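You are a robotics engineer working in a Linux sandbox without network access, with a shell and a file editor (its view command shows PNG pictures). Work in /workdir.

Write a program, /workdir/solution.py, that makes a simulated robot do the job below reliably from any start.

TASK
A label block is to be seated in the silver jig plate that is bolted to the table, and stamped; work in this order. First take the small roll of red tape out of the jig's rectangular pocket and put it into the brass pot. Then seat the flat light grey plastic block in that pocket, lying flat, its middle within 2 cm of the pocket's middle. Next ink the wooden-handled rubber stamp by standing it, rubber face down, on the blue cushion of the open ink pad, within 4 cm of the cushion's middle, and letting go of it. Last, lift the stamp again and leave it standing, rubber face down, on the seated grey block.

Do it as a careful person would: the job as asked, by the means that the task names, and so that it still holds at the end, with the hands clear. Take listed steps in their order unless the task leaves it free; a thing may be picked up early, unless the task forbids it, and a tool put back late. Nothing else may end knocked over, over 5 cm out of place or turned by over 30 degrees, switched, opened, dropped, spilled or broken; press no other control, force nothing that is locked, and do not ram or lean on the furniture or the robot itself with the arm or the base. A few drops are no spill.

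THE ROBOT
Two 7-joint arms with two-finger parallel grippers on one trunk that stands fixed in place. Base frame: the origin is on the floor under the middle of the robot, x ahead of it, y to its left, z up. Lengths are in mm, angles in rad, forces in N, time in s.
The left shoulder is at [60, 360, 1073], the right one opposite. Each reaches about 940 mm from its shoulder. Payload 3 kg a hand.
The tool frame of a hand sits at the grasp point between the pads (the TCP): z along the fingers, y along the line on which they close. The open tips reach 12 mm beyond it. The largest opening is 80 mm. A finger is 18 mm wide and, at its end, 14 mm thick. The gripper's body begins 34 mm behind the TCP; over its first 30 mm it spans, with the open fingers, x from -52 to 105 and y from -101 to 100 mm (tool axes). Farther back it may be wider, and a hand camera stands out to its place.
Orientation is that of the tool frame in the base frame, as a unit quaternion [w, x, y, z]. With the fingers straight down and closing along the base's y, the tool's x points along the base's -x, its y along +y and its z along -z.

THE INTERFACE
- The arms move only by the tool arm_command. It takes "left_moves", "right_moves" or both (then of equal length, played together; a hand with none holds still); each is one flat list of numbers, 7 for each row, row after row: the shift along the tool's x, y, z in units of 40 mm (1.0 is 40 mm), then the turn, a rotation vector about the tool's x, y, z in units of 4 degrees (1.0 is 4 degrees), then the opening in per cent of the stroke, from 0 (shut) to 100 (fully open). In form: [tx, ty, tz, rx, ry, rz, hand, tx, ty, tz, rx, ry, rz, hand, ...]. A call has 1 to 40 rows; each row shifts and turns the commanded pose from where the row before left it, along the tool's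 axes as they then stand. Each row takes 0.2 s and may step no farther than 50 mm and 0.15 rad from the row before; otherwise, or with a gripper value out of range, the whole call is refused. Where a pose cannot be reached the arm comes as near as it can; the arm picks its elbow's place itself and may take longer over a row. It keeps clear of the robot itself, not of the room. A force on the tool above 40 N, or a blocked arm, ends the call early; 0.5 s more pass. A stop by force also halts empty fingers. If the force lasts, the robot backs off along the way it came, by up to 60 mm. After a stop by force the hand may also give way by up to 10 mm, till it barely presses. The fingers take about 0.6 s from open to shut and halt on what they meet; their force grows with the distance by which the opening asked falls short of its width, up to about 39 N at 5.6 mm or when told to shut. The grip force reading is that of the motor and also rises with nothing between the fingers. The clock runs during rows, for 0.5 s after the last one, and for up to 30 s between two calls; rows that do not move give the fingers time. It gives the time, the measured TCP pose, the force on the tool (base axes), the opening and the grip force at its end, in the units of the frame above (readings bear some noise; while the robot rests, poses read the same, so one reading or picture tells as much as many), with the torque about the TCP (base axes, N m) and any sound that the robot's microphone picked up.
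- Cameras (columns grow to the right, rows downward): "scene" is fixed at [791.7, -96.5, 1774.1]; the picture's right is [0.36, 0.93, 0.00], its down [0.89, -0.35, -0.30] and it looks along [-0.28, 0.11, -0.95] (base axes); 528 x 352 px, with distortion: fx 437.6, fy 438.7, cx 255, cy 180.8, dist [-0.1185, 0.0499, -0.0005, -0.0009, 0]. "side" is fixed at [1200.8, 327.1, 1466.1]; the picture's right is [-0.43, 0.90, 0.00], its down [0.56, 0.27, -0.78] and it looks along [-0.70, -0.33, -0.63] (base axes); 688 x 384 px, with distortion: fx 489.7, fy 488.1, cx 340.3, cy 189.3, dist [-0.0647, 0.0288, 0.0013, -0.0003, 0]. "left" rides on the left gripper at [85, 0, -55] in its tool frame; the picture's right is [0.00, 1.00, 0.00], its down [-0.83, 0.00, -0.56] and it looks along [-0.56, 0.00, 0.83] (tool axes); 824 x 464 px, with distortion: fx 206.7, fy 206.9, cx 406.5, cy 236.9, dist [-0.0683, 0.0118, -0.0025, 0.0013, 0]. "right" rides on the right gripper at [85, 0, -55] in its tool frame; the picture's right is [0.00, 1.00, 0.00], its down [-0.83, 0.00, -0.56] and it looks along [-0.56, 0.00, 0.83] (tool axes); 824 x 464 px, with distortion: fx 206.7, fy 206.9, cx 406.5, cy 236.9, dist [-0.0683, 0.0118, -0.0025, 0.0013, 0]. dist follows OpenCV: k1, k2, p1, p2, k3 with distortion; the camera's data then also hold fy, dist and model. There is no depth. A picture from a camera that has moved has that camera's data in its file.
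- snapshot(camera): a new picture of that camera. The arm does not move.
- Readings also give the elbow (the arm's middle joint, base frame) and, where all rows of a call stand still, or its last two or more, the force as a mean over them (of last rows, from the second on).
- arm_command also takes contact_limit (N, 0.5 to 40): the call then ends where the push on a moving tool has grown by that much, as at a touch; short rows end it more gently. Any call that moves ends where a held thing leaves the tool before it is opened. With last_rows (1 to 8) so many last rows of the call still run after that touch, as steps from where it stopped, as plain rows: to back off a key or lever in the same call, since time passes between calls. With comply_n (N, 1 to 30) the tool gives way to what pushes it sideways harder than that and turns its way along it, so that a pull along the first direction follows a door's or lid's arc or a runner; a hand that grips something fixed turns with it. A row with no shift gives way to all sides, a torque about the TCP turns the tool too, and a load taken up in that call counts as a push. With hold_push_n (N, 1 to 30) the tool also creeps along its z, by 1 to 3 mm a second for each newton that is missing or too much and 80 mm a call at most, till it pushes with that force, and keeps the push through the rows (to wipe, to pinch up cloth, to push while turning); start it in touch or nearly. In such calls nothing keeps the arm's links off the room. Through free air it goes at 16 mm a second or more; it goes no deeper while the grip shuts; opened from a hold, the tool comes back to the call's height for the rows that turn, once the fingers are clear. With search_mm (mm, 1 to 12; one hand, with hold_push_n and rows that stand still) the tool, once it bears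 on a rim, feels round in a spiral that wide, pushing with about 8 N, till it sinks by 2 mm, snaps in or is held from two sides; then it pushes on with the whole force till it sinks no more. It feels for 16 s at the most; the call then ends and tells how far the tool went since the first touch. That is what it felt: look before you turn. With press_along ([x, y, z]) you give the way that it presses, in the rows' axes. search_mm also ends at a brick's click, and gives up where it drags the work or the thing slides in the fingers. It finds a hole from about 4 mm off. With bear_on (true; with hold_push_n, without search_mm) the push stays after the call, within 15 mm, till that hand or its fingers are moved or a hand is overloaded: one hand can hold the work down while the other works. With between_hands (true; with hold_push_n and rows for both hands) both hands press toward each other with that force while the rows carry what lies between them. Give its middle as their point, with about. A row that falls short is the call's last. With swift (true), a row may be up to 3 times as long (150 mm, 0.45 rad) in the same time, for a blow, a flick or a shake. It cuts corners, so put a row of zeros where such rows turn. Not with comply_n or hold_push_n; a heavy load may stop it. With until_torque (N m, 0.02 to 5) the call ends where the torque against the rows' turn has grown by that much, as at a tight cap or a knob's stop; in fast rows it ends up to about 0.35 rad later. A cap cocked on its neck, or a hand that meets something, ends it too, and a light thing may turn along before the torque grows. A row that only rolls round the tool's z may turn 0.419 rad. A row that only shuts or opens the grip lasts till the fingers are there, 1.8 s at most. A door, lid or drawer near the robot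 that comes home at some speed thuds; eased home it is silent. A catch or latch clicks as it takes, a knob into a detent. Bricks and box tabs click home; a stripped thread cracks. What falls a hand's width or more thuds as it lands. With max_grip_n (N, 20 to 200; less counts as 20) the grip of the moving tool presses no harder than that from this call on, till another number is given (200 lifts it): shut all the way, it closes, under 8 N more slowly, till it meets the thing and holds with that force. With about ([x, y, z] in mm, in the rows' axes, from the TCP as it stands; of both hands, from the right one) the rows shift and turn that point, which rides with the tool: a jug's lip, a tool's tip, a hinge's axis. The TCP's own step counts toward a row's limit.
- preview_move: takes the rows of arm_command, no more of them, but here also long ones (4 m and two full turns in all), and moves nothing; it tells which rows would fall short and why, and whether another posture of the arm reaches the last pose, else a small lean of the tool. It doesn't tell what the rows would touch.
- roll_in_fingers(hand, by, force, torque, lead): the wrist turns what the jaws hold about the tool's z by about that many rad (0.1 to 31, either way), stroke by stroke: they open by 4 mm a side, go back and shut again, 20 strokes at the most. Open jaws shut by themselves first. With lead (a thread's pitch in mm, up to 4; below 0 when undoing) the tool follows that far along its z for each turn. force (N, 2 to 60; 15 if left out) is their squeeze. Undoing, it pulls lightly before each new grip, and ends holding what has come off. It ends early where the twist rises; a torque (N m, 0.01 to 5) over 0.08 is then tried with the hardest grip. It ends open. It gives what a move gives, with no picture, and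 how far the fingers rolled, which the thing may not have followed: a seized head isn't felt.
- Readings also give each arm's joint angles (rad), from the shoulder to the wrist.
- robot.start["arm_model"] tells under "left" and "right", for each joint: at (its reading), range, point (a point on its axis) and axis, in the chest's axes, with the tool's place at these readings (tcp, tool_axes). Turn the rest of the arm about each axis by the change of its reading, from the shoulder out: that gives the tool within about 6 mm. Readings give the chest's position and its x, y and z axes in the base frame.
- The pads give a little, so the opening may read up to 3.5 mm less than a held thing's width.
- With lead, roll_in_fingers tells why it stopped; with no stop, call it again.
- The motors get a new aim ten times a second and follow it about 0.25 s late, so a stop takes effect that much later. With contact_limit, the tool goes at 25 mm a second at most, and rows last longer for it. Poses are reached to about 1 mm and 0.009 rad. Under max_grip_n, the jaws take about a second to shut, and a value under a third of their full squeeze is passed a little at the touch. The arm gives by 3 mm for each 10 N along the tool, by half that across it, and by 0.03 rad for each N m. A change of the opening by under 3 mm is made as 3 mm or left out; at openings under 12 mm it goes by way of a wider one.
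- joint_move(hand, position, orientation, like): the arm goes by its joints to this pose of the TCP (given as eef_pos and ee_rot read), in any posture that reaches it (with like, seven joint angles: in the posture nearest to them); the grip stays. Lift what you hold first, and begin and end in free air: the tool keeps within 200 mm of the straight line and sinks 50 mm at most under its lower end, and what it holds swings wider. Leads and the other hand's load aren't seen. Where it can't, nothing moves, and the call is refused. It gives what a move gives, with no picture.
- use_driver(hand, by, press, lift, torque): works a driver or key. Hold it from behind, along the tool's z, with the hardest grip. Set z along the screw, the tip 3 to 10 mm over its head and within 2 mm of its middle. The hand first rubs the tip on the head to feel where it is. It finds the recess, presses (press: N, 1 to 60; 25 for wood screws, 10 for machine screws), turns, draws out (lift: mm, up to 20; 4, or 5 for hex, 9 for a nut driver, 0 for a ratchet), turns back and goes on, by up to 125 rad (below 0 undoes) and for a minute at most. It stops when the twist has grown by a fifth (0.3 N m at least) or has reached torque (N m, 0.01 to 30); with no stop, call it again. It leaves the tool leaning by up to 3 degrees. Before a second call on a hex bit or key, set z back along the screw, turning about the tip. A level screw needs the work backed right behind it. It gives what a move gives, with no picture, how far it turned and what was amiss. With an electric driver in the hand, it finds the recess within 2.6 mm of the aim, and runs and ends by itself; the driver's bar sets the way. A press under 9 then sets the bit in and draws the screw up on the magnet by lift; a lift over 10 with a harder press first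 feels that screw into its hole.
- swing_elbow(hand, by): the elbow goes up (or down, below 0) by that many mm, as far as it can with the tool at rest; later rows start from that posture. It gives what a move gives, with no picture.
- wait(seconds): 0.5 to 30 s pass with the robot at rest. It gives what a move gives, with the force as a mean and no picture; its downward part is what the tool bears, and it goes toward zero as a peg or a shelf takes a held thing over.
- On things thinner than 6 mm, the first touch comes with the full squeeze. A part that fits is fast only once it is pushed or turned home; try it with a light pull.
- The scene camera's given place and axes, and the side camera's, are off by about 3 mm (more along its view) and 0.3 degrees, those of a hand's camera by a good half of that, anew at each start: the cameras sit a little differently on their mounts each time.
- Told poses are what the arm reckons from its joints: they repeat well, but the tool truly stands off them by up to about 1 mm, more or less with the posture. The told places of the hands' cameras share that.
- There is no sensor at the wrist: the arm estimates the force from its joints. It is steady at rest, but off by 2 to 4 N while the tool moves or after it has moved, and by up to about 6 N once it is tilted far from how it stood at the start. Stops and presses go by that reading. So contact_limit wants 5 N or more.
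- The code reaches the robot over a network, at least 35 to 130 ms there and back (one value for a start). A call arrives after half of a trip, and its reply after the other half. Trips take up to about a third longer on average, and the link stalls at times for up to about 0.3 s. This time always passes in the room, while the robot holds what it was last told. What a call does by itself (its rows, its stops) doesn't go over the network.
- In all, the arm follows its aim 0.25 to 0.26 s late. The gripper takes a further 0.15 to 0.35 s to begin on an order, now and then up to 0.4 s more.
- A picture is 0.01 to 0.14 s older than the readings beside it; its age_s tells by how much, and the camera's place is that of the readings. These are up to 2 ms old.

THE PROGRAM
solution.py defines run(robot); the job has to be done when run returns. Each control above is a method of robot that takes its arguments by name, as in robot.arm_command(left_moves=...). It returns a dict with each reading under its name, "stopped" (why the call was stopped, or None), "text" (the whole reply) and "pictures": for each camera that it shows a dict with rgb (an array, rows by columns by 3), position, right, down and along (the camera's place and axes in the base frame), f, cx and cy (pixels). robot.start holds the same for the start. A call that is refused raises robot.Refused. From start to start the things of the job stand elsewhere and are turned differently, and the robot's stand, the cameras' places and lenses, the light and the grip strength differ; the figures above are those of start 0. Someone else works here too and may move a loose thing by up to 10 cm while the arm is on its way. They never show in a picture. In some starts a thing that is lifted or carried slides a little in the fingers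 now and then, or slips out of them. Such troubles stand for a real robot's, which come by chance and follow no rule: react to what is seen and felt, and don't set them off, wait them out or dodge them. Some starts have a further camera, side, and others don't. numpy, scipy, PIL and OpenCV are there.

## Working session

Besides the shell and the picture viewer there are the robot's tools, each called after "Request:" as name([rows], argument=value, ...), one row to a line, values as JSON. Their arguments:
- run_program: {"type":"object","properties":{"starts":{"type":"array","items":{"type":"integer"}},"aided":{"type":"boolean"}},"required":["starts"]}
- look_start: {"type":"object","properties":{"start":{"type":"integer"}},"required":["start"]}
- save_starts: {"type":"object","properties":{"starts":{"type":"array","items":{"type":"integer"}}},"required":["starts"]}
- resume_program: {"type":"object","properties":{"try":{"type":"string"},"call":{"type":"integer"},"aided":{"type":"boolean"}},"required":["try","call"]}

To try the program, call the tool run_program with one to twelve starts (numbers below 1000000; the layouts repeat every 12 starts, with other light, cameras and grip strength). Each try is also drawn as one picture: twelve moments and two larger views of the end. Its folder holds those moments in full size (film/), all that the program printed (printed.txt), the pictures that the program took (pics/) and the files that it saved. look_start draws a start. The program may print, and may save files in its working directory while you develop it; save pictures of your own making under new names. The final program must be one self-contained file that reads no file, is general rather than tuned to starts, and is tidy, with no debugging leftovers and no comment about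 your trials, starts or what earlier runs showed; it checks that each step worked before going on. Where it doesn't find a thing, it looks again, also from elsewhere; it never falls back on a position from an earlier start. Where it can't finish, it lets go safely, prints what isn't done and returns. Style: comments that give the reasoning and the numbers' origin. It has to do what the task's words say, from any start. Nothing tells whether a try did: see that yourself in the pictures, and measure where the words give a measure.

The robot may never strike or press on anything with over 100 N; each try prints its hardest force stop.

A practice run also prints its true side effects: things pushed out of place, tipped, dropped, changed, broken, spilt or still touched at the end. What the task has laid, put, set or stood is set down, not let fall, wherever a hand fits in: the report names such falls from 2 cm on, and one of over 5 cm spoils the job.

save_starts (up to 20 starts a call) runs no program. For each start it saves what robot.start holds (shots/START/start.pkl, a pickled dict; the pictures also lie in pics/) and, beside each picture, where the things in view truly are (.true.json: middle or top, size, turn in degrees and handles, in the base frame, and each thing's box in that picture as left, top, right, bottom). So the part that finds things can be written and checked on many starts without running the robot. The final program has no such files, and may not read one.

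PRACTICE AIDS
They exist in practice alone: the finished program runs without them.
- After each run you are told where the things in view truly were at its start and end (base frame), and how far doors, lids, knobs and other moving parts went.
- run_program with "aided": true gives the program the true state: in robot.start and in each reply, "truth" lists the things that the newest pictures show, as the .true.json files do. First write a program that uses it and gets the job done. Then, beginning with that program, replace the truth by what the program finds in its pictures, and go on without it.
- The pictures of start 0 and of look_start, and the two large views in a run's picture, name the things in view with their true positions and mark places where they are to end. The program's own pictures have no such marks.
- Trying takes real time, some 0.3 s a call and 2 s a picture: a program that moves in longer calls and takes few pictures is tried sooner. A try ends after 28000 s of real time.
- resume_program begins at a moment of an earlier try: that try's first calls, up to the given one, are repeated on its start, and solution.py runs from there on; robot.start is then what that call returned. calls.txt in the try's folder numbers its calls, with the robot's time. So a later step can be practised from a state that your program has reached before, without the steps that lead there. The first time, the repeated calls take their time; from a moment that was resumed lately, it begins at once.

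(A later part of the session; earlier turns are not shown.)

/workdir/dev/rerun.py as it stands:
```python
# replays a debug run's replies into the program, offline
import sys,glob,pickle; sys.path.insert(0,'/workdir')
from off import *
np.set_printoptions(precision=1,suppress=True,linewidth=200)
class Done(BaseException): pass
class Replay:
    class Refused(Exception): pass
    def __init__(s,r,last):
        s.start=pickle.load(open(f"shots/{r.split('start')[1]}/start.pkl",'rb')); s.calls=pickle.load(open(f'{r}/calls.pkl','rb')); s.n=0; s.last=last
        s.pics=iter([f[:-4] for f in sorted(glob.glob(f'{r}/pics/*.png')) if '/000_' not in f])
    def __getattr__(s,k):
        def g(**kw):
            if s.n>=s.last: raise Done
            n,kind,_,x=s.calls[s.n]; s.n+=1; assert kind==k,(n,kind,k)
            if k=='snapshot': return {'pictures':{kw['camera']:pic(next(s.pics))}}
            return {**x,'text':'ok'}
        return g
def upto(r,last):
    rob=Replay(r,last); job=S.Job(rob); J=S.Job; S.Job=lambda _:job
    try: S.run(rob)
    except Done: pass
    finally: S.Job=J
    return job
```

```bash
cd /workdir; ls; ls dev; wc -l src/*; diff -r src dev/src_v5; cat /tmp/t1.py
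```

```text
build.py
cls.py
data.py
dev
ed.py
geo.py
grid.py
lg.sh
mc.sh
mont.py
off.py
pics
runs
shots
solution.py
src
start0
summ.py
t_dbg.py
t_plan.py
t_scene.py
base.py
clear.py
final_candidate_1.py
ik1.py
p1.py
p2.py
p3.py
p4.py
p5.py
replay.py
rerun.py
src_v1
src_v2
src_v3
src_v4
src_v5
stamp_shape.py
stamp_shape2.py
stamp_test.py
t_absent.py
t_block.py
t_cal.py
t_cast0.py
t_cast1.py
t_cov.py
t_fault.py
t_fault2.py
t_fix.py
t_hold.py
t_hold2.py
t_jig.py
t_jig2.py
t_quality.py
t_reg.py
t_stamp.py
t_start.py
t_start_sum.py
t_touch.py
t_two.py
x2.py
x_force.py
x_jig.py
x_joints.py
x_probe.py
x_rub.py
x_watch.py
   126 src/a_head.py
   222 src/b_vision.py
   366 src/c_bench.py
   353 src/d_arm.py
   292 src/e_plan.py
   647 src/f_job.py
   102 src/z_debug.py
  2108 total
diff -r src/a_head.py dev/src_v5/a_head.py
123,126d122
< 
< class NoGrip(Setback):
<     """Every grip on a thing is blocked or out of reach."""
< 
diff -r src/e_plan.py dev/src_v5/e_plan.py
230,236d229
< def presses_on_top(thing, shift):
<     """The shut fingertips on the tape, or on the fallen stamp's base, from any side."""
<     part = thing.parts()[0]
<     for yaw, pitch in itertools.product(YAWS, (0, 15, -15, 30, -30, 45, -45, -55)):
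<         yield 0.3 * abs(pitch), pose_at((*part.mean(axis=0)[:2], part[:, 2].max() + tips_below(pitch)), yaw, pitch), shift
< 
< 
diff -r src/f_job.py dev/src_v5/f_job.py
251c251
<             raise NoGrip(f'no hand can take the {name} on')
---
>             raise Setback(f'no hand can take the {name} on')
253,261c253,255
<         try:
<             arm, pose, (held, way, target) = self.hover_over(plan, name)
<         except NoGrip:
<             if name == 'stamp' and self.things[name].upright:  # that would only tip it over
<                 raise
<             arm = self.draw_out(name)
<         else:
<             self.pick(arm, pose, held)
<             self.set_down(arm, way, target)
---
>         arm, pose, (held, way, target) = self.hover_over(plan, name)
>         self.pick(arm, pose, held)
>         self.set_down(arm, way, target)
263,295d256
< 
<     def plan_draw(self, name):
<         """A press on a thing, and the best free shift of 60 mm: away from what is tall, and toward an arm."""
<         thing = self.things[name]
<         but = [name, *self.beneath(thing.at)]
<         obstacles, points = self.bench.obstacles(but), np.vstack(thing.parts())
<         middle, shares = points.mean(axis=0), np.linspace(0, 1, 5)
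< 
<         def free(body, shift, margin):  # no tighter on the way than at its start
<             rooms = [obstacles.clearance(body + share * shift) for share in shares]
<             return min(rooms) >= min(rooms[0], margin) - CELL and rooms[-1] > 0
< 
<         shifts = [(min(stretch(arm, middle + shift, 850) for arm in self.arms)
<                    - 0.2 * obstacles.clearance((middle + shift + 40 * UP)[None]), shift)
<                   for shift in (60 * heading(angle) for angle in YAWS)
<                   if free(points, shift, 10) and on_map(self.bench.inside, middle + shift) > 60]
<         for _, shift in sorted(shifts, key=cost_of):
<             options = [option for option in presses_on_top(thing, shift)
<                        if free(placed(hand_points(0), option[1]), shift, 20)]
<             with contextlib.suppress(Setback):
<                 return self.choose(options, 0, but, lift=HOVER, then=lambda pose, shift: [shifted(pose, shift)])
<         raise Setback(f'no hand gets to the {name}')
< 
<     def draw_out(self, name):
<         """A grip needs room for the gripper's width, a press does not; gives the arm that has done it."""
<         arm, pose, shift = self.hover_over(lambda: self.plan_draw(name), name)
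<         arm.set_gap(0.0)
<         arm.feel(shifted(pose, -6 * UP))
<         self.rub(arm, shifted(pose, shift))
<         self.things[name] = Thing(name, self.things[name].at + shift, self.things[name].axes, doubt=30.0)
<         arm.move(shifted(arm.pose, 40 * UP))
<         arm.set_gap(STROKE)
<         return arm
diff -r src/z_debug.py dev/src_v5/z_debug.py
51c51
< for _n in ('transfer', 'pick', 'set_down', 'probe', 'scoop', 'lay', 'settle_block', 'survey', 'put_away', 'draw_out'): _trace(Job, _n)
---
> for _n in ('transfer', 'pick', 'set_down', 'probe', 'scoop', 'lay', 'settle_block', 'survey', 'put_away'): _trace(Job, _n)
import sys,time; sys.path.insert(0,'/workdir/dev')
from rerun import *
S.print=lambda *a:None
j=upto('runs/041_start3008',216)
th=j.things['stamp']; print(th.at,th.axes)
t=time.time(); arm,poses,shift=j.plan_draw('stamp'); print(arm.side,poses,shift,time.time()-t)
```

```bash
cd /workdir; cat src/a_head.py src/b_vision.py
```

```text
"""Tape into the pot, block into the jig, ink the stamp, stand it on the block.

Lengths are in mm and angles in degrees, in the robot's base frame.  The sizes
of the things were measured on pictures of them and by touching them; where
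they stand is found anew in the pictures, and again before each grip.
"""
import contextlib
import functools
import itertools
import math

import cv2
import numpy as np
from scipy.ndimage import binary_fill_holes
from scipy.optimize import minimize
from scipy.spatial.transform import Rotation

UP = np.array([0.0, 0.0, 1.0])
TABLE = 780.0                    # the bench top above the floor
TALLEST = 145.0                  # the spindle, the tallest thing on it, is 138 high
JIG = (170.0, 125.0, 15.0)       # length, width, height of the rim
POCKET = (124.0, 84.0, 10.0)     # length, width, height of the floor
BLOCK = (120.0, 80.0, 12.0)
CUSHION = (96.0, 58.0, 14.0)
PAD = (110.0, 144.0, 16.0)       # the open case: the lid lies beside the cushion
TAPE_RADIUS, TAPE_WIDTH = 31.0, 19.0
POT_RADIUS, POT_HEIGHT, POT_FLOOR = 42.0, 80.0, 4.0
KNOB = 62.0                      # the middle of the stamp's knob above its rubber


def turn(axis, angle):
    c, s = math.cos(math.radians(angle)), math.sin(math.radians(angle))
    return np.array({'x': ((1, 0, 0), (0, c, -s), (0, s, c)),
                     'y': ((c, 0, s), (0, 1, 0), (-s, 0, c)),
                     'z': ((c, -s, 0), (s, c, 0), (0, 0, 1))}[axis])


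def heading(angle):
    return np.array([np.cos(np.radians(angle)), np.sin(np.radians(angle)), 0.0])


def bearing(vector):
    return math.degrees(math.atan2(vector[1], vector[0]))


def wrap(angle, period=360.0):
    return (angle + period / 2) % period - period / 2


def apart(a, b):
    """Distance on the level."""
    return float(np.hypot(a[0] - b[0], a[1] - b[1]))


def lattice(xs, ys, zs):
    return np.array(list(itertools.product(xs, ys, zs)), float)


def box(length, width, low, high, y=0.0):
    return lattice((-length / 2, length / 2), (y - width / 2, y + width / 2), (low, high))


def lathe(*rings):
    """A convex body of revolution, from (radius, height) pairs."""
    return np.array([radius * heading(angle) + z * UP
                     for radius, z in rings for angle in range(0, 360, 15)])


# Each shape is a list of convex parts.  The origin is in the middle of the
# underside, except for the tape, which has it in its centre.  What is carried
# has its points so close together that no other thing fits between them.
SHAPES = {
    'tape': [lathe((TAPE_RADIUS, -TAPE_WIDTH / 2), (TAPE_RADIUS, TAPE_WIDTH / 2))],
    'pot': [lathe((33.5, 0), (POT_RADIUS, POT_HEIGHT))],
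    'stamp': [box(62, 32, 0, 17), lathe((6.5, 16), (6.5, 34)),
              lathe((6.5, 34), (13.5, 53), (15.5, 60), (12, 71), (2, 76))],
    'pad': [box(PAD[0], PAD[1], 0, PAD[2], y=36.5)],
    'block': [lattice(np.linspace(-0.5, 0.5, 7) * BLOCK[0], np.linspace(-0.5, 0.5, 5) * BLOCK[1], (0, BLOCK[2]))],
    'jig': [box(JIG[0], JIG[1], 0, JIG[2])],
}
# What the cameras pick out of the flat things is their upper face alone.
FACES = {**SHAPES,
         'stamp': [box(60, 29, 12, 16), *SHAPES['stamp'][1:]],
         'pad': [box(CUSHION[0], CUSHION[1], CUSHION[2], CUSHION[2])],
         'block': [box(BLOCK[0], BLOCK[1], BLOCK[2], BLOCK[2])],
         'jig': [box(JIG[0], JIG[1], JIG[2], JIG[2])]}
# These may show the thing's colour or not: one side of the stamp bears a grey label.
FRINGES = {'stamp': [box(61, 31, 4, 16)]}


class Thing:
    """A thing at a pose.  `doubt` is how far off that pose may be."""

    def __init__(self, name, at, axes, doubt=0.0):
        self.name, self.at, self.axes, self.doubt = name, np.array(at, float), axes, doubt

    @property
    def yaw(self):
        return bearing(self.axes[:, 0])

    @property
    def upright(self):
        return abs(self.axes[2, 2]) > 0.9

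    def parts(self, shapes=SHAPES):
        return [part @ self.axes.T + self.at for part in shapes.get(self.name, ())]

    def local(self, point):
        return (np.asarray(point) - self.at) @ self.axes

    def covers(self, point, size, margin=0.0):
        x, y, _ = self.local([point[0], point[1], self.at[2]])
        return abs(x) < size[0] / 2 + margin and abs(y) < size[1] / 2 + margin


class Setback(Exception):
    """A step did not go as planned; the job goes on from a fresh look."""


class Slip(Setback):
    """What was held has left the fingers."""


class NoGrip(Setback):
    """Every grip on a thing is blocked or out of reach."""


# ---------------------------------------------------------------- pictures

def disc(radius):
    size = 2 * max(int(round(radius)), 1) + 1
    return cv2.getStructuringElement(cv2.MORPH_ELLIPSE, (size, size))


def opened(mask, radius):
    return cv2.morphologyEx(mask.astype(np.uint8), cv2.MORPH_OPEN, disc(radius)) > 0


def closed(mask, radius):
    return cv2.morphologyEx(mask.astype(np.uint8), cv2.MORPH_CLOSE, disc(radius)) > 0


def grown(mask, radius):
    return cv2.dilate(mask.astype(np.uint8), disc(radius)) > 0


def paint(shape, outlines):
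    """A mask of the convex hulls of sets of pixel positions."""
    mask = np.zeros(shape, np.uint8)
    for points in outlines:
        hull = cv2.convexHull(np.round(np.clip(points, -4000, 4000) * 16).astype(np.int32))
        cv2.fillConvexPoly(mask, hull, 1, cv2.LINE_8, 4)
    return mask


def tints(rgb):
    """Logs of red and of blue over green, which shading leaves alone."""
    log = np.log(rgb + 4)
    return log[..., ::2] - log[..., 1:2]


def colour_cast(picture):
    """A camera's tint of grey, from a wide view: the floor and the robot are grey and fill
    about half of it, so theirs is the commonest tint.  Dark and clipped pixels tell nothing."""
    rgb = cv2.GaussianBlur(np.asarray(picture['rgb'], np.float32), (0, 0), 0.6)
    found = tints(rgb[(rgb[..., 1] > 60) & (rgb.max(axis=2) < 250)])
    counts, edges, _ = np.histogram2d(*found.T, bins=200, range=[(-0.5, 0.5)] * 2)
    peak = np.unravel_index(np.argmax(cv2.GaussianBlur(counts, (0, 0), 5.0)), counts.shape)
    return ((edges[:-1] + edges[1:]) / 2)[list(peak)]


class View:
    """A picture without its lens distortion, sorted into colours."""

    BORDER = 30  # straightening pushes the picture's corners outward

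    def __init__(self, picture, cast, own_parts=()):
        self.at = np.array(picture['position'], float)
        self.axes = np.array([picture[key] for key in ('right', 'down', 'along')], float)
        lens = np.array([[picture['f'], 0, picture['cx']],
                         [0, picture.get('fy', picture['f']), picture['cy']], [0, 0, 1]])
        self.lens = lens + [[0, 0, self.BORDER], [0, 0, self.BORDER], [0, 0, 0]]
        raw = np.asarray(picture['rgb'], np.float32)
        self.shape = tuple(side + 2 * self.BORDER for side in raw.shape[:2])
        maps = cv2.initUndistortRectifyMap(lens, np.array(picture.get('dist', [0.0] * 5)), None,
                                           self.lens, self.shape[::-1], cv2.CV_32FC1)
        rgb = cv2.remap(raw, *maps, cv2.INTER_LINEAR, borderMode=cv2.BORDER_REPLICATE)
        self.seen = cv2.remap(np.ones(raw.shape[:2], np.uint8), *maps, cv2.INTER_NEAREST) > 0
        self.sort_colours(cv2.GaussianBlur(rgb, (0, 0), 0.6), cast)
        if len(own_parts):
            self.seen &= ~grown(self.outline(own_parts), 3)

    def sort_colours(self, rgb, cast):
        tint = (tints(rgb) - cast).astype(np.float32)
        self.light, red, yellow = rgb[..., 1], tint[..., 0], -tint[..., 1]
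        self.table = (red > 0.07) & (red < 0.42) & (yellow < 0.8 * red)
        self.grey = (np.hypot(red, yellow) < 0.09) | (rgb.min(axis=2) > 215)
        # Blur spreads the tape's strong red over a dark ground: its outline is where that has halved.
        excess = rgb[..., 0] - rgb[..., 1]
        self.colour = {
            'tape': (red > 0.42) & (yellow < 0.5 * red) & (excess > 0.5 * cv2.dilate(excess, disc(3))),
            'pot': (yellow > 0.35) & (red > 0.1 * yellow) & (red < 0.42 * yellow),
            'stamp': (yellow > 0.18) & (red > 0.42 * yellow) & (red < 1.1 * yellow),
            'pad': (yellow < -0.2) & (red < -0.08),
        }

    def depth(self, points):
        return (points - self.at) @ self.axes[2]

    def project(self, points):
        local = (points - self.at) @ self.axes.T @ self.lens.T
        return local[..., :2] / np.maximum(local[..., 2:], 1.0)

    def at_height(self, pixel, z):
        """Where the ray through a pixel meets a level, or None."""
        ray = np.linalg.solve(self.lens, [pixel[0], pixel[1], 1.0]) @ self.axes
        run = (z - self.at[2]) / ray[2]
        return self.at + run * ray if run > 0 else None

    def sample(self, image, points):
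        """The image's values where a grid of points appears, 0 outside."""
        pixels = self.project(points).astype(np.float32)
        pixels[self.depth(points) < 5] = -9
        return cv2.remap(image.astype(np.float32), pixels, None, cv2.INTER_LINEAR)

    def outline(self, parts):
        return paint(self.shape, [self.project(part) for part in parts]) > 0

    def grain(self, point):
        """The width of one pixel on a level face at that point."""
        offset = point - self.at
        distance = np.linalg.norm(offset)
        slant = distance / max(abs(offset[2]), 1.0)
        return distance * np.sqrt(slant) / self.lens[0, 0]


def fit(view, weight, posed, units, size=160):
    """Move a shape till its outline holds the most weight.

    `posed` turns a vector of changes into a Thing, and `units` are the first
    steps.  The picture is enlarged to `size` pixels across the shape, so that
    the outline settles on fractions of a pixel.
    """
    pixels = view.project(np.vstack(posed(np.zeros(len(units))).parts(FACES)))
    low, high = pixels.min(axis=0), pixels.max(axis=0)
    span = max(high - low) + 4
    scale, corner = size / span, low - 0.4 * span
    width, height = np.ceil((high - low + 0.8 * span) * scale).astype(int)
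    crop = cv2.warpAffine(weight, np.column_stack([np.eye(2), -corner]) * scale, (width, height))

    def loss(steps):
        thing = posed(steps * units)
        face, fringe = [paint(crop.shape, [(view.project(part) - corner) * scale for part in parts])
                        for parts in (thing.parts(FACES), thing.parts(FRINGES))]
        return -float(np.dot(crop.ravel(), (face | fringe & (crop > 0)).ravel())) / scale ** 2

    steps = np.zeros(len(units))
    for stride in (1.0, 0.3):
        simplex = steps + np.vstack([np.zeros(len(units)), stride * np.eye(len(units))])
        best = minimize(loss, steps, method='Nelder-Mead', options={
            'initial_simplex': simplex, 'xatol': 0.02, 'fatol': np.inf, 'maxfev': 200})
        steps = best.x
    return posed(steps * units), -best.fun


def sliding(thing):
    """The poses of a thing that is shifted and turned on what it stands on."""
    def posed(change):
        axes = turn('z', change[2]) @ thing.axes if len(change) > 2 else thing.axes
        return Thing(thing.name, thing.at + [change[0], change[1], 0.0], axes)
    return posed


def centroid(mask):
    moments = cv2.moments(mask.astype(np.uint8), True)
    return np.array([moments['m10'], moments['m01']]) / max(moments['m00'], 1.0)


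class Patch:
    """A patch of one thing's colour, to be explained by a pose of that thing."""

    def __init__(self, view, name, mask):
        self.view, self.name = view, name
        hull = paint(view.shape, [np.argwhere(mask)[:, ::-1]]) > 0
        # Of a convex thing the bore, or what stands in or on it, counts too.
        self.mask = (hull if len(FACES[name]) == 1 else binary_fill_holes(mask)) & view.seen
        self.middle = centroid(self.mask)
        # Other coloured things may stand in front, so they count neither way; nor does the stamp's white label.
        others = np.any([opened(other, 2) for other in view.colour.values()], axis=0)
        self.clear = view.seen & (self.mask | ~others)
        self.open = self.clear & (self.mask | ~(hull & view.grey))
        self.weight = cv2.GaussianBlur((self.mask - 0.5).astype(np.float32) * self.open, (0, 0), 1.5)

    def overlap(self, thing):
        outline = (self.view.outline(thing.parts(FACES)) & self.open
                   | self.view.outline(thing.parts(FRINGES)) & self.mask)
        return (outline & self.mask).sum() / max((outline | self.mask).sum(), 1)

    def in_sight(self, thing):
        """The share of the thing's outline that is inside the picture and that nothing hides."""
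        outline = self.view.outline(thing.parts(FACES))
        pixels = self.view.project(np.vstack(thing.parts(FACES))).astype(np.float32)
        framed = paint(self.view.shape, [pixels]).sum() / max(cv2.contourArea(cv2.convexHull(pixels)), 1)
        return min(framed, 1.0) * (outline & self.clear).sum() / max(outline.sum(), 1)

    def explain(self, guesses, units):
        """Fit the two likeliest guesses; gives the better and its overlap with the patch."""
        def gain(thing):
            return self.weight[self.view.outline(thing.parts(FACES))].sum()
        fits = [fit(self.view, self.weight, sliding(guess), np.array(units))
                for guess in sorted(guesses, key=gain, reverse=True)[:2]]
        thing = max(fits, key=lambda found: found[1])[0]
        return thing, self.overlap(thing)


def patches(view, name, *also):
    """The masks of the larger patches of a thing's colour, the largest first."""
    mask = np.any([view.colour[key] for key in (name, *also)], axis=0) & view.seen
    if name == 'stamp':  # the tape's core and the pot's fringe have the colour of wood
        mask &= ~closed(opened(view.colour['tape'], 1), 8) & ~grown(opened(view.colour['pot'], 2), 2)
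    mask = opened(mask, 1)
    count, labels, stats, _ = cv2.connectedComponentsWithStats(grown(mask, 2).astype(np.uint8))
    for label in 1 + np.argsort(-stats[1:, cv2.CC_STAT_AREA])[:12]:
        patch = mask & (labels == label)
        if patch.sum() >= 30:
            yield patch


def fit_plate(view, guess):
    """Settle the jig's or the block's upper face on its bright outline.

    The weight is brightness less its local mean, so only outlines count and
    a bright neighbour or the floor behind doesn't draw the face away.
    """
    for blur in (6.0, 2.0):  # mm: first to catch the outline, then to be exact
        inside = view.outline(guess.parts(FACES)) & view.seen
        around = grown(inside, 20) & view.table & view.seen
        if inside.sum() < 50 or around.sum() < 50:
            return None
        dark, pale = np.median(view.light[around]), np.percentile(view.light[inside], 35)
        level = np.clip((view.light - dark) / max(pale - dark, 20.0), 0, 1)
        seen = view.seen.astype(np.float32)
        sigma = max(blur * view.lens[0, 0] / view.depth(guess.at), 1.0)
        fine, broad = [cv2.GaussianBlur(level * seen, (0, 0), s) / (cv2.GaussianBlur(seen, (0, 0), s) + 1e-3)
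                       for s in (0.5 * sigma, 1.5 * sigma)]
        guess, _ = fit(view, (fine - broad) * seen, sliding(guess), np.array([blur, blur, blur / 2]), 360)
    return guess
```

```bash
cd /workdir; cat src/c_bench.py
```

```text
# ---------------------------------------------------------------- the bench

# In the order in which they are looked for: the later ones may rest on the earlier.
NAMES = ('pad', 'jig', 'block', 'pot', 'tape', 'stamp')
WORK_RADIUS = 1100.0  # neither arm gets farther from the robot's middle
SHIFT = 130.0         # the other worker may move a thing by 100 mm, and pictures err
CELL = 5.0            # the maps' cells
MARGIN = 9.0          # the hand's least clearance: a picture's error and the maps' coarseness
TIGHT = 1.0           # the same where nothing else works; a brush then ends the move, by touch
# The maps cover all that the arms can reach, to either side.
CORNER = np.array([-500.0, -1300.0])
GRID = np.stack(np.meshgrid(np.arange(CORNER[0], 1200, CELL), np.arange(CORNER[1], 1300, CELL),
                            [0.0], indexing='ij'), axis=-1)[:, :, 0]


def cells(points):
    """Map positions of points, as (column, row) like the pixels of a picture."""
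    return ((np.asarray(points)[..., :2] - CORNER) / CELL)[..., ::-1]


def on_map(chart, points):
    index = np.round(cells(points)).astype(int)
    return chart[np.clip(index[..., 1], 0, chart.shape[0] - 1),
                 np.clip(index[..., 0], 0, chart.shape[1] - 1)]


def footprint(parts):
    return paint(GRID.shape[:2], [cells(part) for part in parts]) > 0


def inset(mask):
    """For each cell of a mask, the distance to the nearest cell outside it."""
    return cv2.distanceTransform(mask.astype(np.uint8), cv2.DIST_L2, 5) * CELL


class Bench:
    """What is known of the bench and of the things on it."""

    def __init__(self):
        self.things = {}
        self.extent = np.ones(GRID.shape[:2], bool)  # the top, and 50 mm more before its front edge
        self.top = self.inside = self.bare = None
        self.fixtures = []              # (height, distance map) of all that isn't a known thing
        self.edge = self.inward = None  # a point of the front edge, and the way in from it
        self.margin = MARGIN

    # -- the top and its front edge

    @staticmethod
    def stretch(views):
        """The points of the largest stretch of the top's red-brown colour."""
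        coloured = np.any([view.sample(view.table & view.seen, GRID + TABLE * UP) > 0.5
                           for view in views], axis=0)
        bare = opened(coloured, 2)
        count, labels, stats, _ = cv2.connectedComponentsWithStats(grown(bare, 8).astype(np.uint8))
        if count < 2:
            raise Setback('the bench is not in sight')
        return GRID[bare & (labels == 1 + np.argmax(stats[1:, cv2.CC_STAT_AREA]))]

    def find_top(self, scene, others=()):
        """The top is the rectangle round that stretch.  Its front edge is taken from the scene
        camera, which is over the bench: from before it one also sees its front, in the same colour."""
        points = self.stretch([scene])
        nearest = points[np.argmin(np.linalg.norm(points, axis=1))]

        def straightness(angle):  # how much of the top lies along its front if that is the way in
            depth = points @ heading(angle)
            return np.sum(depth < np.percentile(depth, 0.1) + 15)

        self.inward = max(bearing(nearest) + np.arange(-45, 45, 0.5), key=straightness)
        frame = turn('z', self.inward)
        low, high = np.percentile(points @ frame, (0.05, 99.95), axis=0)
        self.edge = frame @ [low[0], (low[1] + high[1]) / 2, TABLE]
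        self.fit_edge(scene, self.edge, (high[1] - low[1]) / 2, 25.0)
        frame = turn('z', self.inward)
        low, high = np.percentile(self.stretch([scene, *others]) @ frame, (0.05, 99.95), axis=0)
        low[0] = self.edge @ frame[:, 0] - 50
        self.extent = footprint([(box(*(high - low)[:2], 0, 0) + (low + high) / 2) @ frame.T])
        self.trim_top()

    def trim_top(self):
        """Cut the map at the front edge as last seen: the scene camera alone may put it 10 mm off."""
        self.top = self.extent & (self.from_edge(GRID) > -CELL / 2)
        self.inside = inset(self.top)

    def fit_edge(self, view, near, span, slack):
        """Fit the front edge to where the top's colour ends; says whether it was seen."""
        inward, left = heading(self.inward), heading(self.inward + 90)
        foot = self.edge + left * ((near - self.edge) @ left)
        along, across = np.arange(-span, span, 4.0), np.arange(-slack, slack, 0.5)
        grid = foot + along[:, None, None] * left + across[None, :, None] * inward
        colour = view.sample(view.table, grid)
        # The best place for a step from 0 to 1 in each line across the edge.
        step = np.argmin(np.cumsum(colour - 0.5, axis=1), axis=1)
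        good = ((view.sample(view.seen, grid).min(axis=1) > 0.5)
                & (colour[:, :8].mean(axis=1) < 0.2) & (colour[:, -8:].mean(axis=1) > 0.8))
        if good.sum() < 20:
            return False
        points = np.column_stack([along, across[step]])[good].astype(np.float32)
        dx, dy, x, y = cv2.fitLine(points, cv2.DIST_WELSCH, 1.5, 0.001, 0.001).ravel()
        self.edge = foot + x * left + y * inward
        self.inward -= np.degrees(np.arctan(dy / dx))
        self.trim_top()
        return True

    def from_edge(self, points):
        return (points - self.edge) @ heading(self.inward)

    # -- the things

    def tape_in_pot(self):
        tape, pot = self.things.get('tape'), self.things.get('pot')
        return bool(tape and pot and apart(tape.at, pot.at) < POT_RADIUS)

    def support(self, name, point):
        """The height of what a thing at that place would rest on."""
        height = TABLE
        jig, pad, block, pot = (self.things.get(key) for key in ('jig', 'pad', 'block', 'pot'))
        if jig and jig.covers(point, JIG):
            height += POCKET[2] if jig.covers(point, POCKET) else JIG[2]
        if pad and pad.covers(point, CUSHION):
            height = TABLE + CUSHION[2]
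        if block and name != 'block' and block.covers(point, BLOCK):
            height = block.at[2] + BLOCK[2]
        if pot and name == 'tape' and apart(pot.at, point) < POT_RADIUS:
            height = TABLE + POT_FLOOR
        return height

    def settle(self, patch, thing):
        """Shift a guess till its outline is centred on the patch, resting on what is under it."""
        view, body = patch.view, np.vstack(SHAPES[thing.name]) @ thing.axes.T
        middle = (body.min(axis=0) + body.max(axis=0)) / 2
        for _ in range(3):  # the place tells the support, and the support the place
            floor = TABLE if thing.name in ('pot', 'pad') else self.support(thing.name, thing.at + middle)
            thing.at[2] = floor - body[:, 2].min()
            outline = view.outline(thing.parts(FACES)) & patch.open
            level = thing.at[2] + middle[2]
            seen, meant = view.at_height(patch.middle, level), view.at_height(centroid(outline), level)
            if outline.any() and seen is not None and meant is not None:
                thing.at += seen - meant
        return thing

    def guesses(self, patch, posture, yaws):
        """Poses of a thing in one posture whose outlines sit on the patch and are about its size."""
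        name, face = patch.name, np.vstack(FACES[patch.name]) @ posture.T
        middle = (face.min(axis=0) + face.max(axis=0)) / 2
        point = patch.view.at_height(patch.middle, TABLE + middle[2] - min(face[:, 2].min(), 0.0))
        if point is None or np.hypot(*point[:2]) > WORK_RADIUS or not on_map(grown(self.top, 6), point):
            return []
        guesses = [Thing(name, point - turn('z', yaw) @ middle, turn('z', yaw) @ posture) for yaw in yaws]
        sizes = [(patch.view.outline(guess.parts(FACES)) & patch.open).sum() for guess in guesses]
        if not 0.4 * min(sizes) < patch.mask.sum() < 2.5 * max(sizes):
            return []
        return [self.settle(patch, guess) for guess in guesses]

    def plausible(self, thing, within):
        """On the bench, not too far from where it was, and not the pot's side, which mirrors wood and red."""
        middle = np.vstack(thing.parts(FACES)).mean(axis=0)
        known, pot = self.things.get(thing.name), self.things.get('pot')
        return (on_map(self.top, middle) and (not known or apart(thing.at, known.at) < within)
                and (thing.name != 'stamp' or not pot or apart(middle, pot.at) > POT_RADIUS))

    def find_coloured(self, view, name, least, within):
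        """The tape, pot, stamp or pad, if a pose of it overlaps a patch by at least that share."""
        level, half_turn, full_turn = np.eye(3), range(0, 180, 20), range(0, 360, 20)
        postures = {'pot': [(level, [0])], 'pad': [(level, half_turn)],
                    'tape': [(level, [0]), (turn('x', 90), half_turn)],
                    # Fallen, it lies on a long side or leans on an end and the knob.
                    'stamp': [(level, half_turn), (turn('x', 91), full_turn),
                              (turn('y', 109), full_turn)]}[name]
        known = self.things.get(name)
        best, best_overlap = None, least
        # The tape in the pot hides much of the brass, so the two make one patch.
        for mask in patches(view, name, *['tape'] * (name == 'pot' and self.tape_in_pot())):
            patch = Patch(view, name, mask)
            if name == 'tape' and self.in_pot(patch):
                return Thing(name, self.things['pot'].at + (POT_FLOOR + TAPE_RADIUS) * UP, turn('x', 90))
            for posture, yaws in postures:
                guesses = best_overlap < 0.88 and self.guesses(patch, posture, yaws)
                if not guesses:
                    continue
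                thing, overlap = patch.explain(guesses, (6.0, 6.0, 10.0) if len(yaws) > 1 else (6.0, 6.0))
                # From afar two postures can look alike: a change of posture has to be plain.
                if thing.upright != (known.upright if known else True):
                    overlap -= 0.08
                if overlap > best_overlap and patch.in_sight(thing) > least - 0.1 and self.plausible(thing, within):
                    best, best_overlap = thing, overlap
        if best and name == 'pad':
            best = max(best, Thing(name, best.at, turn('z', 180) @ best.axes), key=lambda pad: self.lid_fits(view, pad))
        return best

    def lid_fits(self, view, pad):
        """The pad's lid is on the side where the bench is hidden, and stays there once that is known."""
        if 'pad' in self.things:
            return -abs(wrap(pad.yaw - self.things['pad'].yaw))
        lid = np.array([(x, y, 5) for x in range(-45, 50, 10) for y in range(45, 105, 10)]) @ pad.axes.T + pad.at
        return np.mean(view.sample(~view.table & ~view.colour['pot'], lid[None]) * on_map(self.top, lid))

    def in_pot(self, patch):
        """Whether the patch shows within the pot's mouth, and fills some of it."""
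        pot = self.things.get('pot')
        if not pot or patch.view.depth(pot.at) < 50:
            return False
        mouth = patch.view.outline([lathe((POT_RADIUS + 3, POT_HEIGHT)) + pot.at])
        return (patch.mask & mouth).sum() > max(0.9 * patch.mask.sum(), 0.04 * mouth.sum())

    def find_plate(self, view, name):
        """The jig or the block: a pale grey rectangle of its size with the bench around it."""
        length, width, height = JIG if name == 'jig' else BLOCK
        level = GRID + (TABLE + height) * UP
        seen = (view.sample(view.seen, level) > 0.5) & self.top
        table = (view.sample(view.table, level) > 0.5) & seen
        if table.sum() < 200:
            return None
        # Against the bench nearby the plates are twice as bright or more; glare and the pad's lid less.
        light = view.sample(view.light, level)
        total, count = [cv2.blur(values * table, (51, 51)) for values in (light, np.ones_like(light))]
        bright = light * count > 1.5 * total
        pale, table = bright & (view.sample(view.grey, level) > 0.5), table & ~bright
        others = [part for key, thing in self.things.items()
                  if key != name and key in ('jig', 'pad') for part in thing.parts()]
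        seen &= ~footprint(others) & ~grown(view.sample(view.colour['tape'], level) > 0.5, 1)
        charts = [(np.where(pale, 1.0, -1.0 * table) * seen).astype(np.float32),
                  (table & seen).astype(np.float32), seen.astype(np.float32)]
        best, best_score = None, 0.0
        for yaw in range(0, 180, 6):
            face, rim = [paint((53, 53), [cells(box(length + more, width + more, 0, 0) @ turn('z', yaw).T
                                                + np.append(CORNER + 26 * CELL, 0))]).astype(np.float32)
                         for more in (-5, 25)]
            rim -= face
            filled, framed, face_seen, rim_seen = [cv2.filter2D(charts[index], -1, kernel / kernel.sum())
                                                   for index, kernel in ((0, face), (1, rim), (2, face), (2, rim))]
            # A third of it may be hidden or overhang; what shows has to be right.
            right = (face_seen > 0.55) & (filled > 0.85 * face_seen) & (framed > 0.42 * rim_seen)
            score = (filled + 0.7 * framed) * right
            cell = np.unravel_index(np.argmax(score), score.shape)
            if score[cell] > best_score:
                best, best_score = Thing(name, GRID[cell] + TABLE * UP, turn('z', yaw)), score[cell]
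        return best and fit_plate(view, best)

    def block_in_place(self, view):
        """Whether the block hides the bench where it is thought to lie, but for a rim of 4 mm."""
        block = self.things['block']
        face = lattice(*[np.linspace(-0.5, 0.5, 15) * (side - 8) for side in BLOCK[:2]], [BLOCK[2]])
        face = face[None] @ block.axes.T + block.at
        return view.sample(view.table & view.seen, face).sum() < 0.05 * view.sample(view.seen, face).sum()

    def find_on_jig(self, view):
        """The block on the jig, grey on grey, seen from straight above: the rectangle of its size
        with the most edges along its sides and the fewest within.  The empty pocket looks much
        the same, so only a touch tells that the block is there."""
        jig, best, best_score = self.things['jig'], None, -np.inf
        span = np.arange(-150.0, 151.0)                 # a millimetre apart
        height = BLOCK[2] + (POCKET[2] + JIG[2]) / 2    # midway between seated and not
        square = np.stack(np.meshgrid(span, span, [height], indexing='ij'), axis=-1)[:, :, 0]
        sides = [np.full((int(across) + 1, int(along) - 8), -3 / across / along, np.float32)
                 for across, along in (BLOCK[:2], BLOCK[1::-1])]
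        for kernel in sides:
            kernel[:5] = kernel[-5:] = 0
            kernel[[0, -1]] = 0.5 / kernel.shape[1]
        over_jig = np.abs(span) < 70
        for yaw in jig.yaw + np.arange(0, 180, 1.5):
            grid = square @ turn('z', yaw).T + jig.at
            shade = cv2.GaussianBlur(view.sample(np.log(view.light + 4), grid), (0, 0), 0.8)
            # A faint edge counts nearly as much as a stark one, such as the jig's own outline.
            along, across = [np.tanh(np.abs(slope) / 0.015) for slope in np.gradient(shade)]
            score = cv2.filter2D(along, -1, sides[0]) + cv2.filter2D(across, -1, sides[1].T)
            score[~np.outer(over_jig, over_jig)] = -np.inf
            cell = np.unravel_index(np.argmax(score), score.shape)
            if score[cell] > best_score:
                best, best_score = Thing('block', (*grid[cell][:2], TABLE + JIG[2]), turn('z', yaw), 5.0), score[cell]
        return best

    def update(self, view, wanted, others=(), within=SHIFT):
        """Take in what a picture shows near where things were; gives those of the wanted that it doesn't.

        The others are seen in passing, often aslant or half hidden, so they
        count only where the picture is good and they have plainly moved.
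        """
        missing = []
        for name in (name for name in NAMES if name in wanted or name in others):
            least, reach = (0.65, within) if name in wanted else (0.8, SHIFT)
            if name in ('jig', 'block'):
                thing = self.find_plate(view, name)
            else:
                thing = self.find_coloured(view, name, least, reach)
            if not thing or not self.plausible(thing, reach):
                missing += [name] * (name in wanted)
                continue
            thing.doubt = 2 + 4 * view.grain(thing.at)
            known = self.things.get(name)
            moved = not known or apart(thing.at, known.at) > thing.doubt + known.doubt
            if name in wanted:  # a coarse sight that agrees with a fine one doesn't replace it
                take = moved or thing.upright != known.upright or thing.doubt < max(known.doubt, 10)
            else:
                take = known and moved and thing.upright == known.upright and thing.doubt < 15
            if take:
                if name == 'pot' and self.tape_in_pot():  # what is in it has gone along
                    self.things['tape'].at[:2] = thing.at[:2]
                self.things[name] = thing
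        return missing

    # -- what is in the way

    def chart_fixtures(self, views, shoulders):
        """Heights of what else stands on the bench.

        A place is free from that height up at which a camera sees the bench
        or a known thing through it.  Stretches under 45 mm wide that hide the
        bench (ports, scratches, the cord) are flat.
        """
        known = [part for thing in self.things.values() for part in thing.parts()]
        clear = [(view, (view.table | grown(view.outline(known), 3)) & view.seen) for view in views]
        self.fixtures, standing = [], self.inside > 20
        for height in (45.0, 70.0, 95.0, 120.0):
            free = np.any([view.sample(mask, GRID + (TABLE + height) * UP) > 0.5 for view, mask in clear], axis=0)
            standing = opened(standing & ~opened(free, 2), 4)
            self.fixtures.append((TABLE + min(height + 25, TALLEST), inset(~standing)))
        # Beside the bench nothing was measured, and a cabinet stands there: keep above 1080.
        beside = (self.from_edge(GRID) > -110) & (inset(~self.top) > 140)
        self.fixtures.append((1080.0, inset(~beside)))
        # The robot itself: each arm's column, and the beam that they stand on.
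        self.fixtures += [(1140.0, inset(~footprint([lathe((80, 0)) + shoulder]))) for shoulder in shoulders]
        self.fixtures.append((745.0, inset(~footprint([box(420, 1100, 0, 0)]))))
        self.bare = self.top & closed(views[0].sample(views[0].table & views[0].seen, GRID + TABLE * UP) > 0.5, 1)
        self.bare |= footprint(known) & self.top

    def obstacles(self, but=(), with_top=False):
        """The fixtures and all things but those named."""
        layers = self.fixtures + [(TABLE, inset(~self.top))] * with_top
        for name, thing in self.things.items():
            if name not in but:
                layers += [(part[:, 2].max(), inset(~footprint([part]))) for part in thing.parts()]
        return Obstacles(layers, self.margin)

    def all_round(self):
        """What the forearm has to keep off.  It never comes as low as the tape."""
        return self.obstacles(but=['tape'], with_top=True)

    def free_spots(self, name):
        """(cost, place) of bare places, 25 mm apart, to set a thing down on.  It needs 39 mm around it, and
        is better off with more, since the map errs.  On a crowded bench the block's top will do for the tape."""
        others = [part for key, thing in self.things.items() if key != name for part in thing.parts()]
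        room = np.minimum(inset(self.bare & ~footprint(others)), self.inside - 20)[::5, ::5]
        spots = [(3 * max(55 - more, 0), place + TABLE * UP)
                 for more, place in zip(room[room > 39], GRID[::5, ::5][room > 39])]
        return spots + [(40.0, self.things['block'].at + BLOCK[2] * UP)] * (name == 'tape')


class Obstacles:
    """Upright prisms, each given by its height and a map of the distance to it."""

    def __init__(self, layers, margin):
        self.margin = margin
        self.heights = np.array([height for height, _ in layers])
        self.maps = np.stack([chart for _, chart in layers], axis=-1)

    def clearance(self, points):
        above = np.maximum(points[:, 2:] - self.heights, 0)
        return float(np.hypot(on_map(self.maps, points), above).min())

    def lift(self, points, margin):
        """By how much the points must rise to pass over all that is within the margin."""
        needed = self.heights + margin - points[:, 2:]
        return np.max(needed, where=on_map(self.maps, points) < margin, initial=-np.inf)
```

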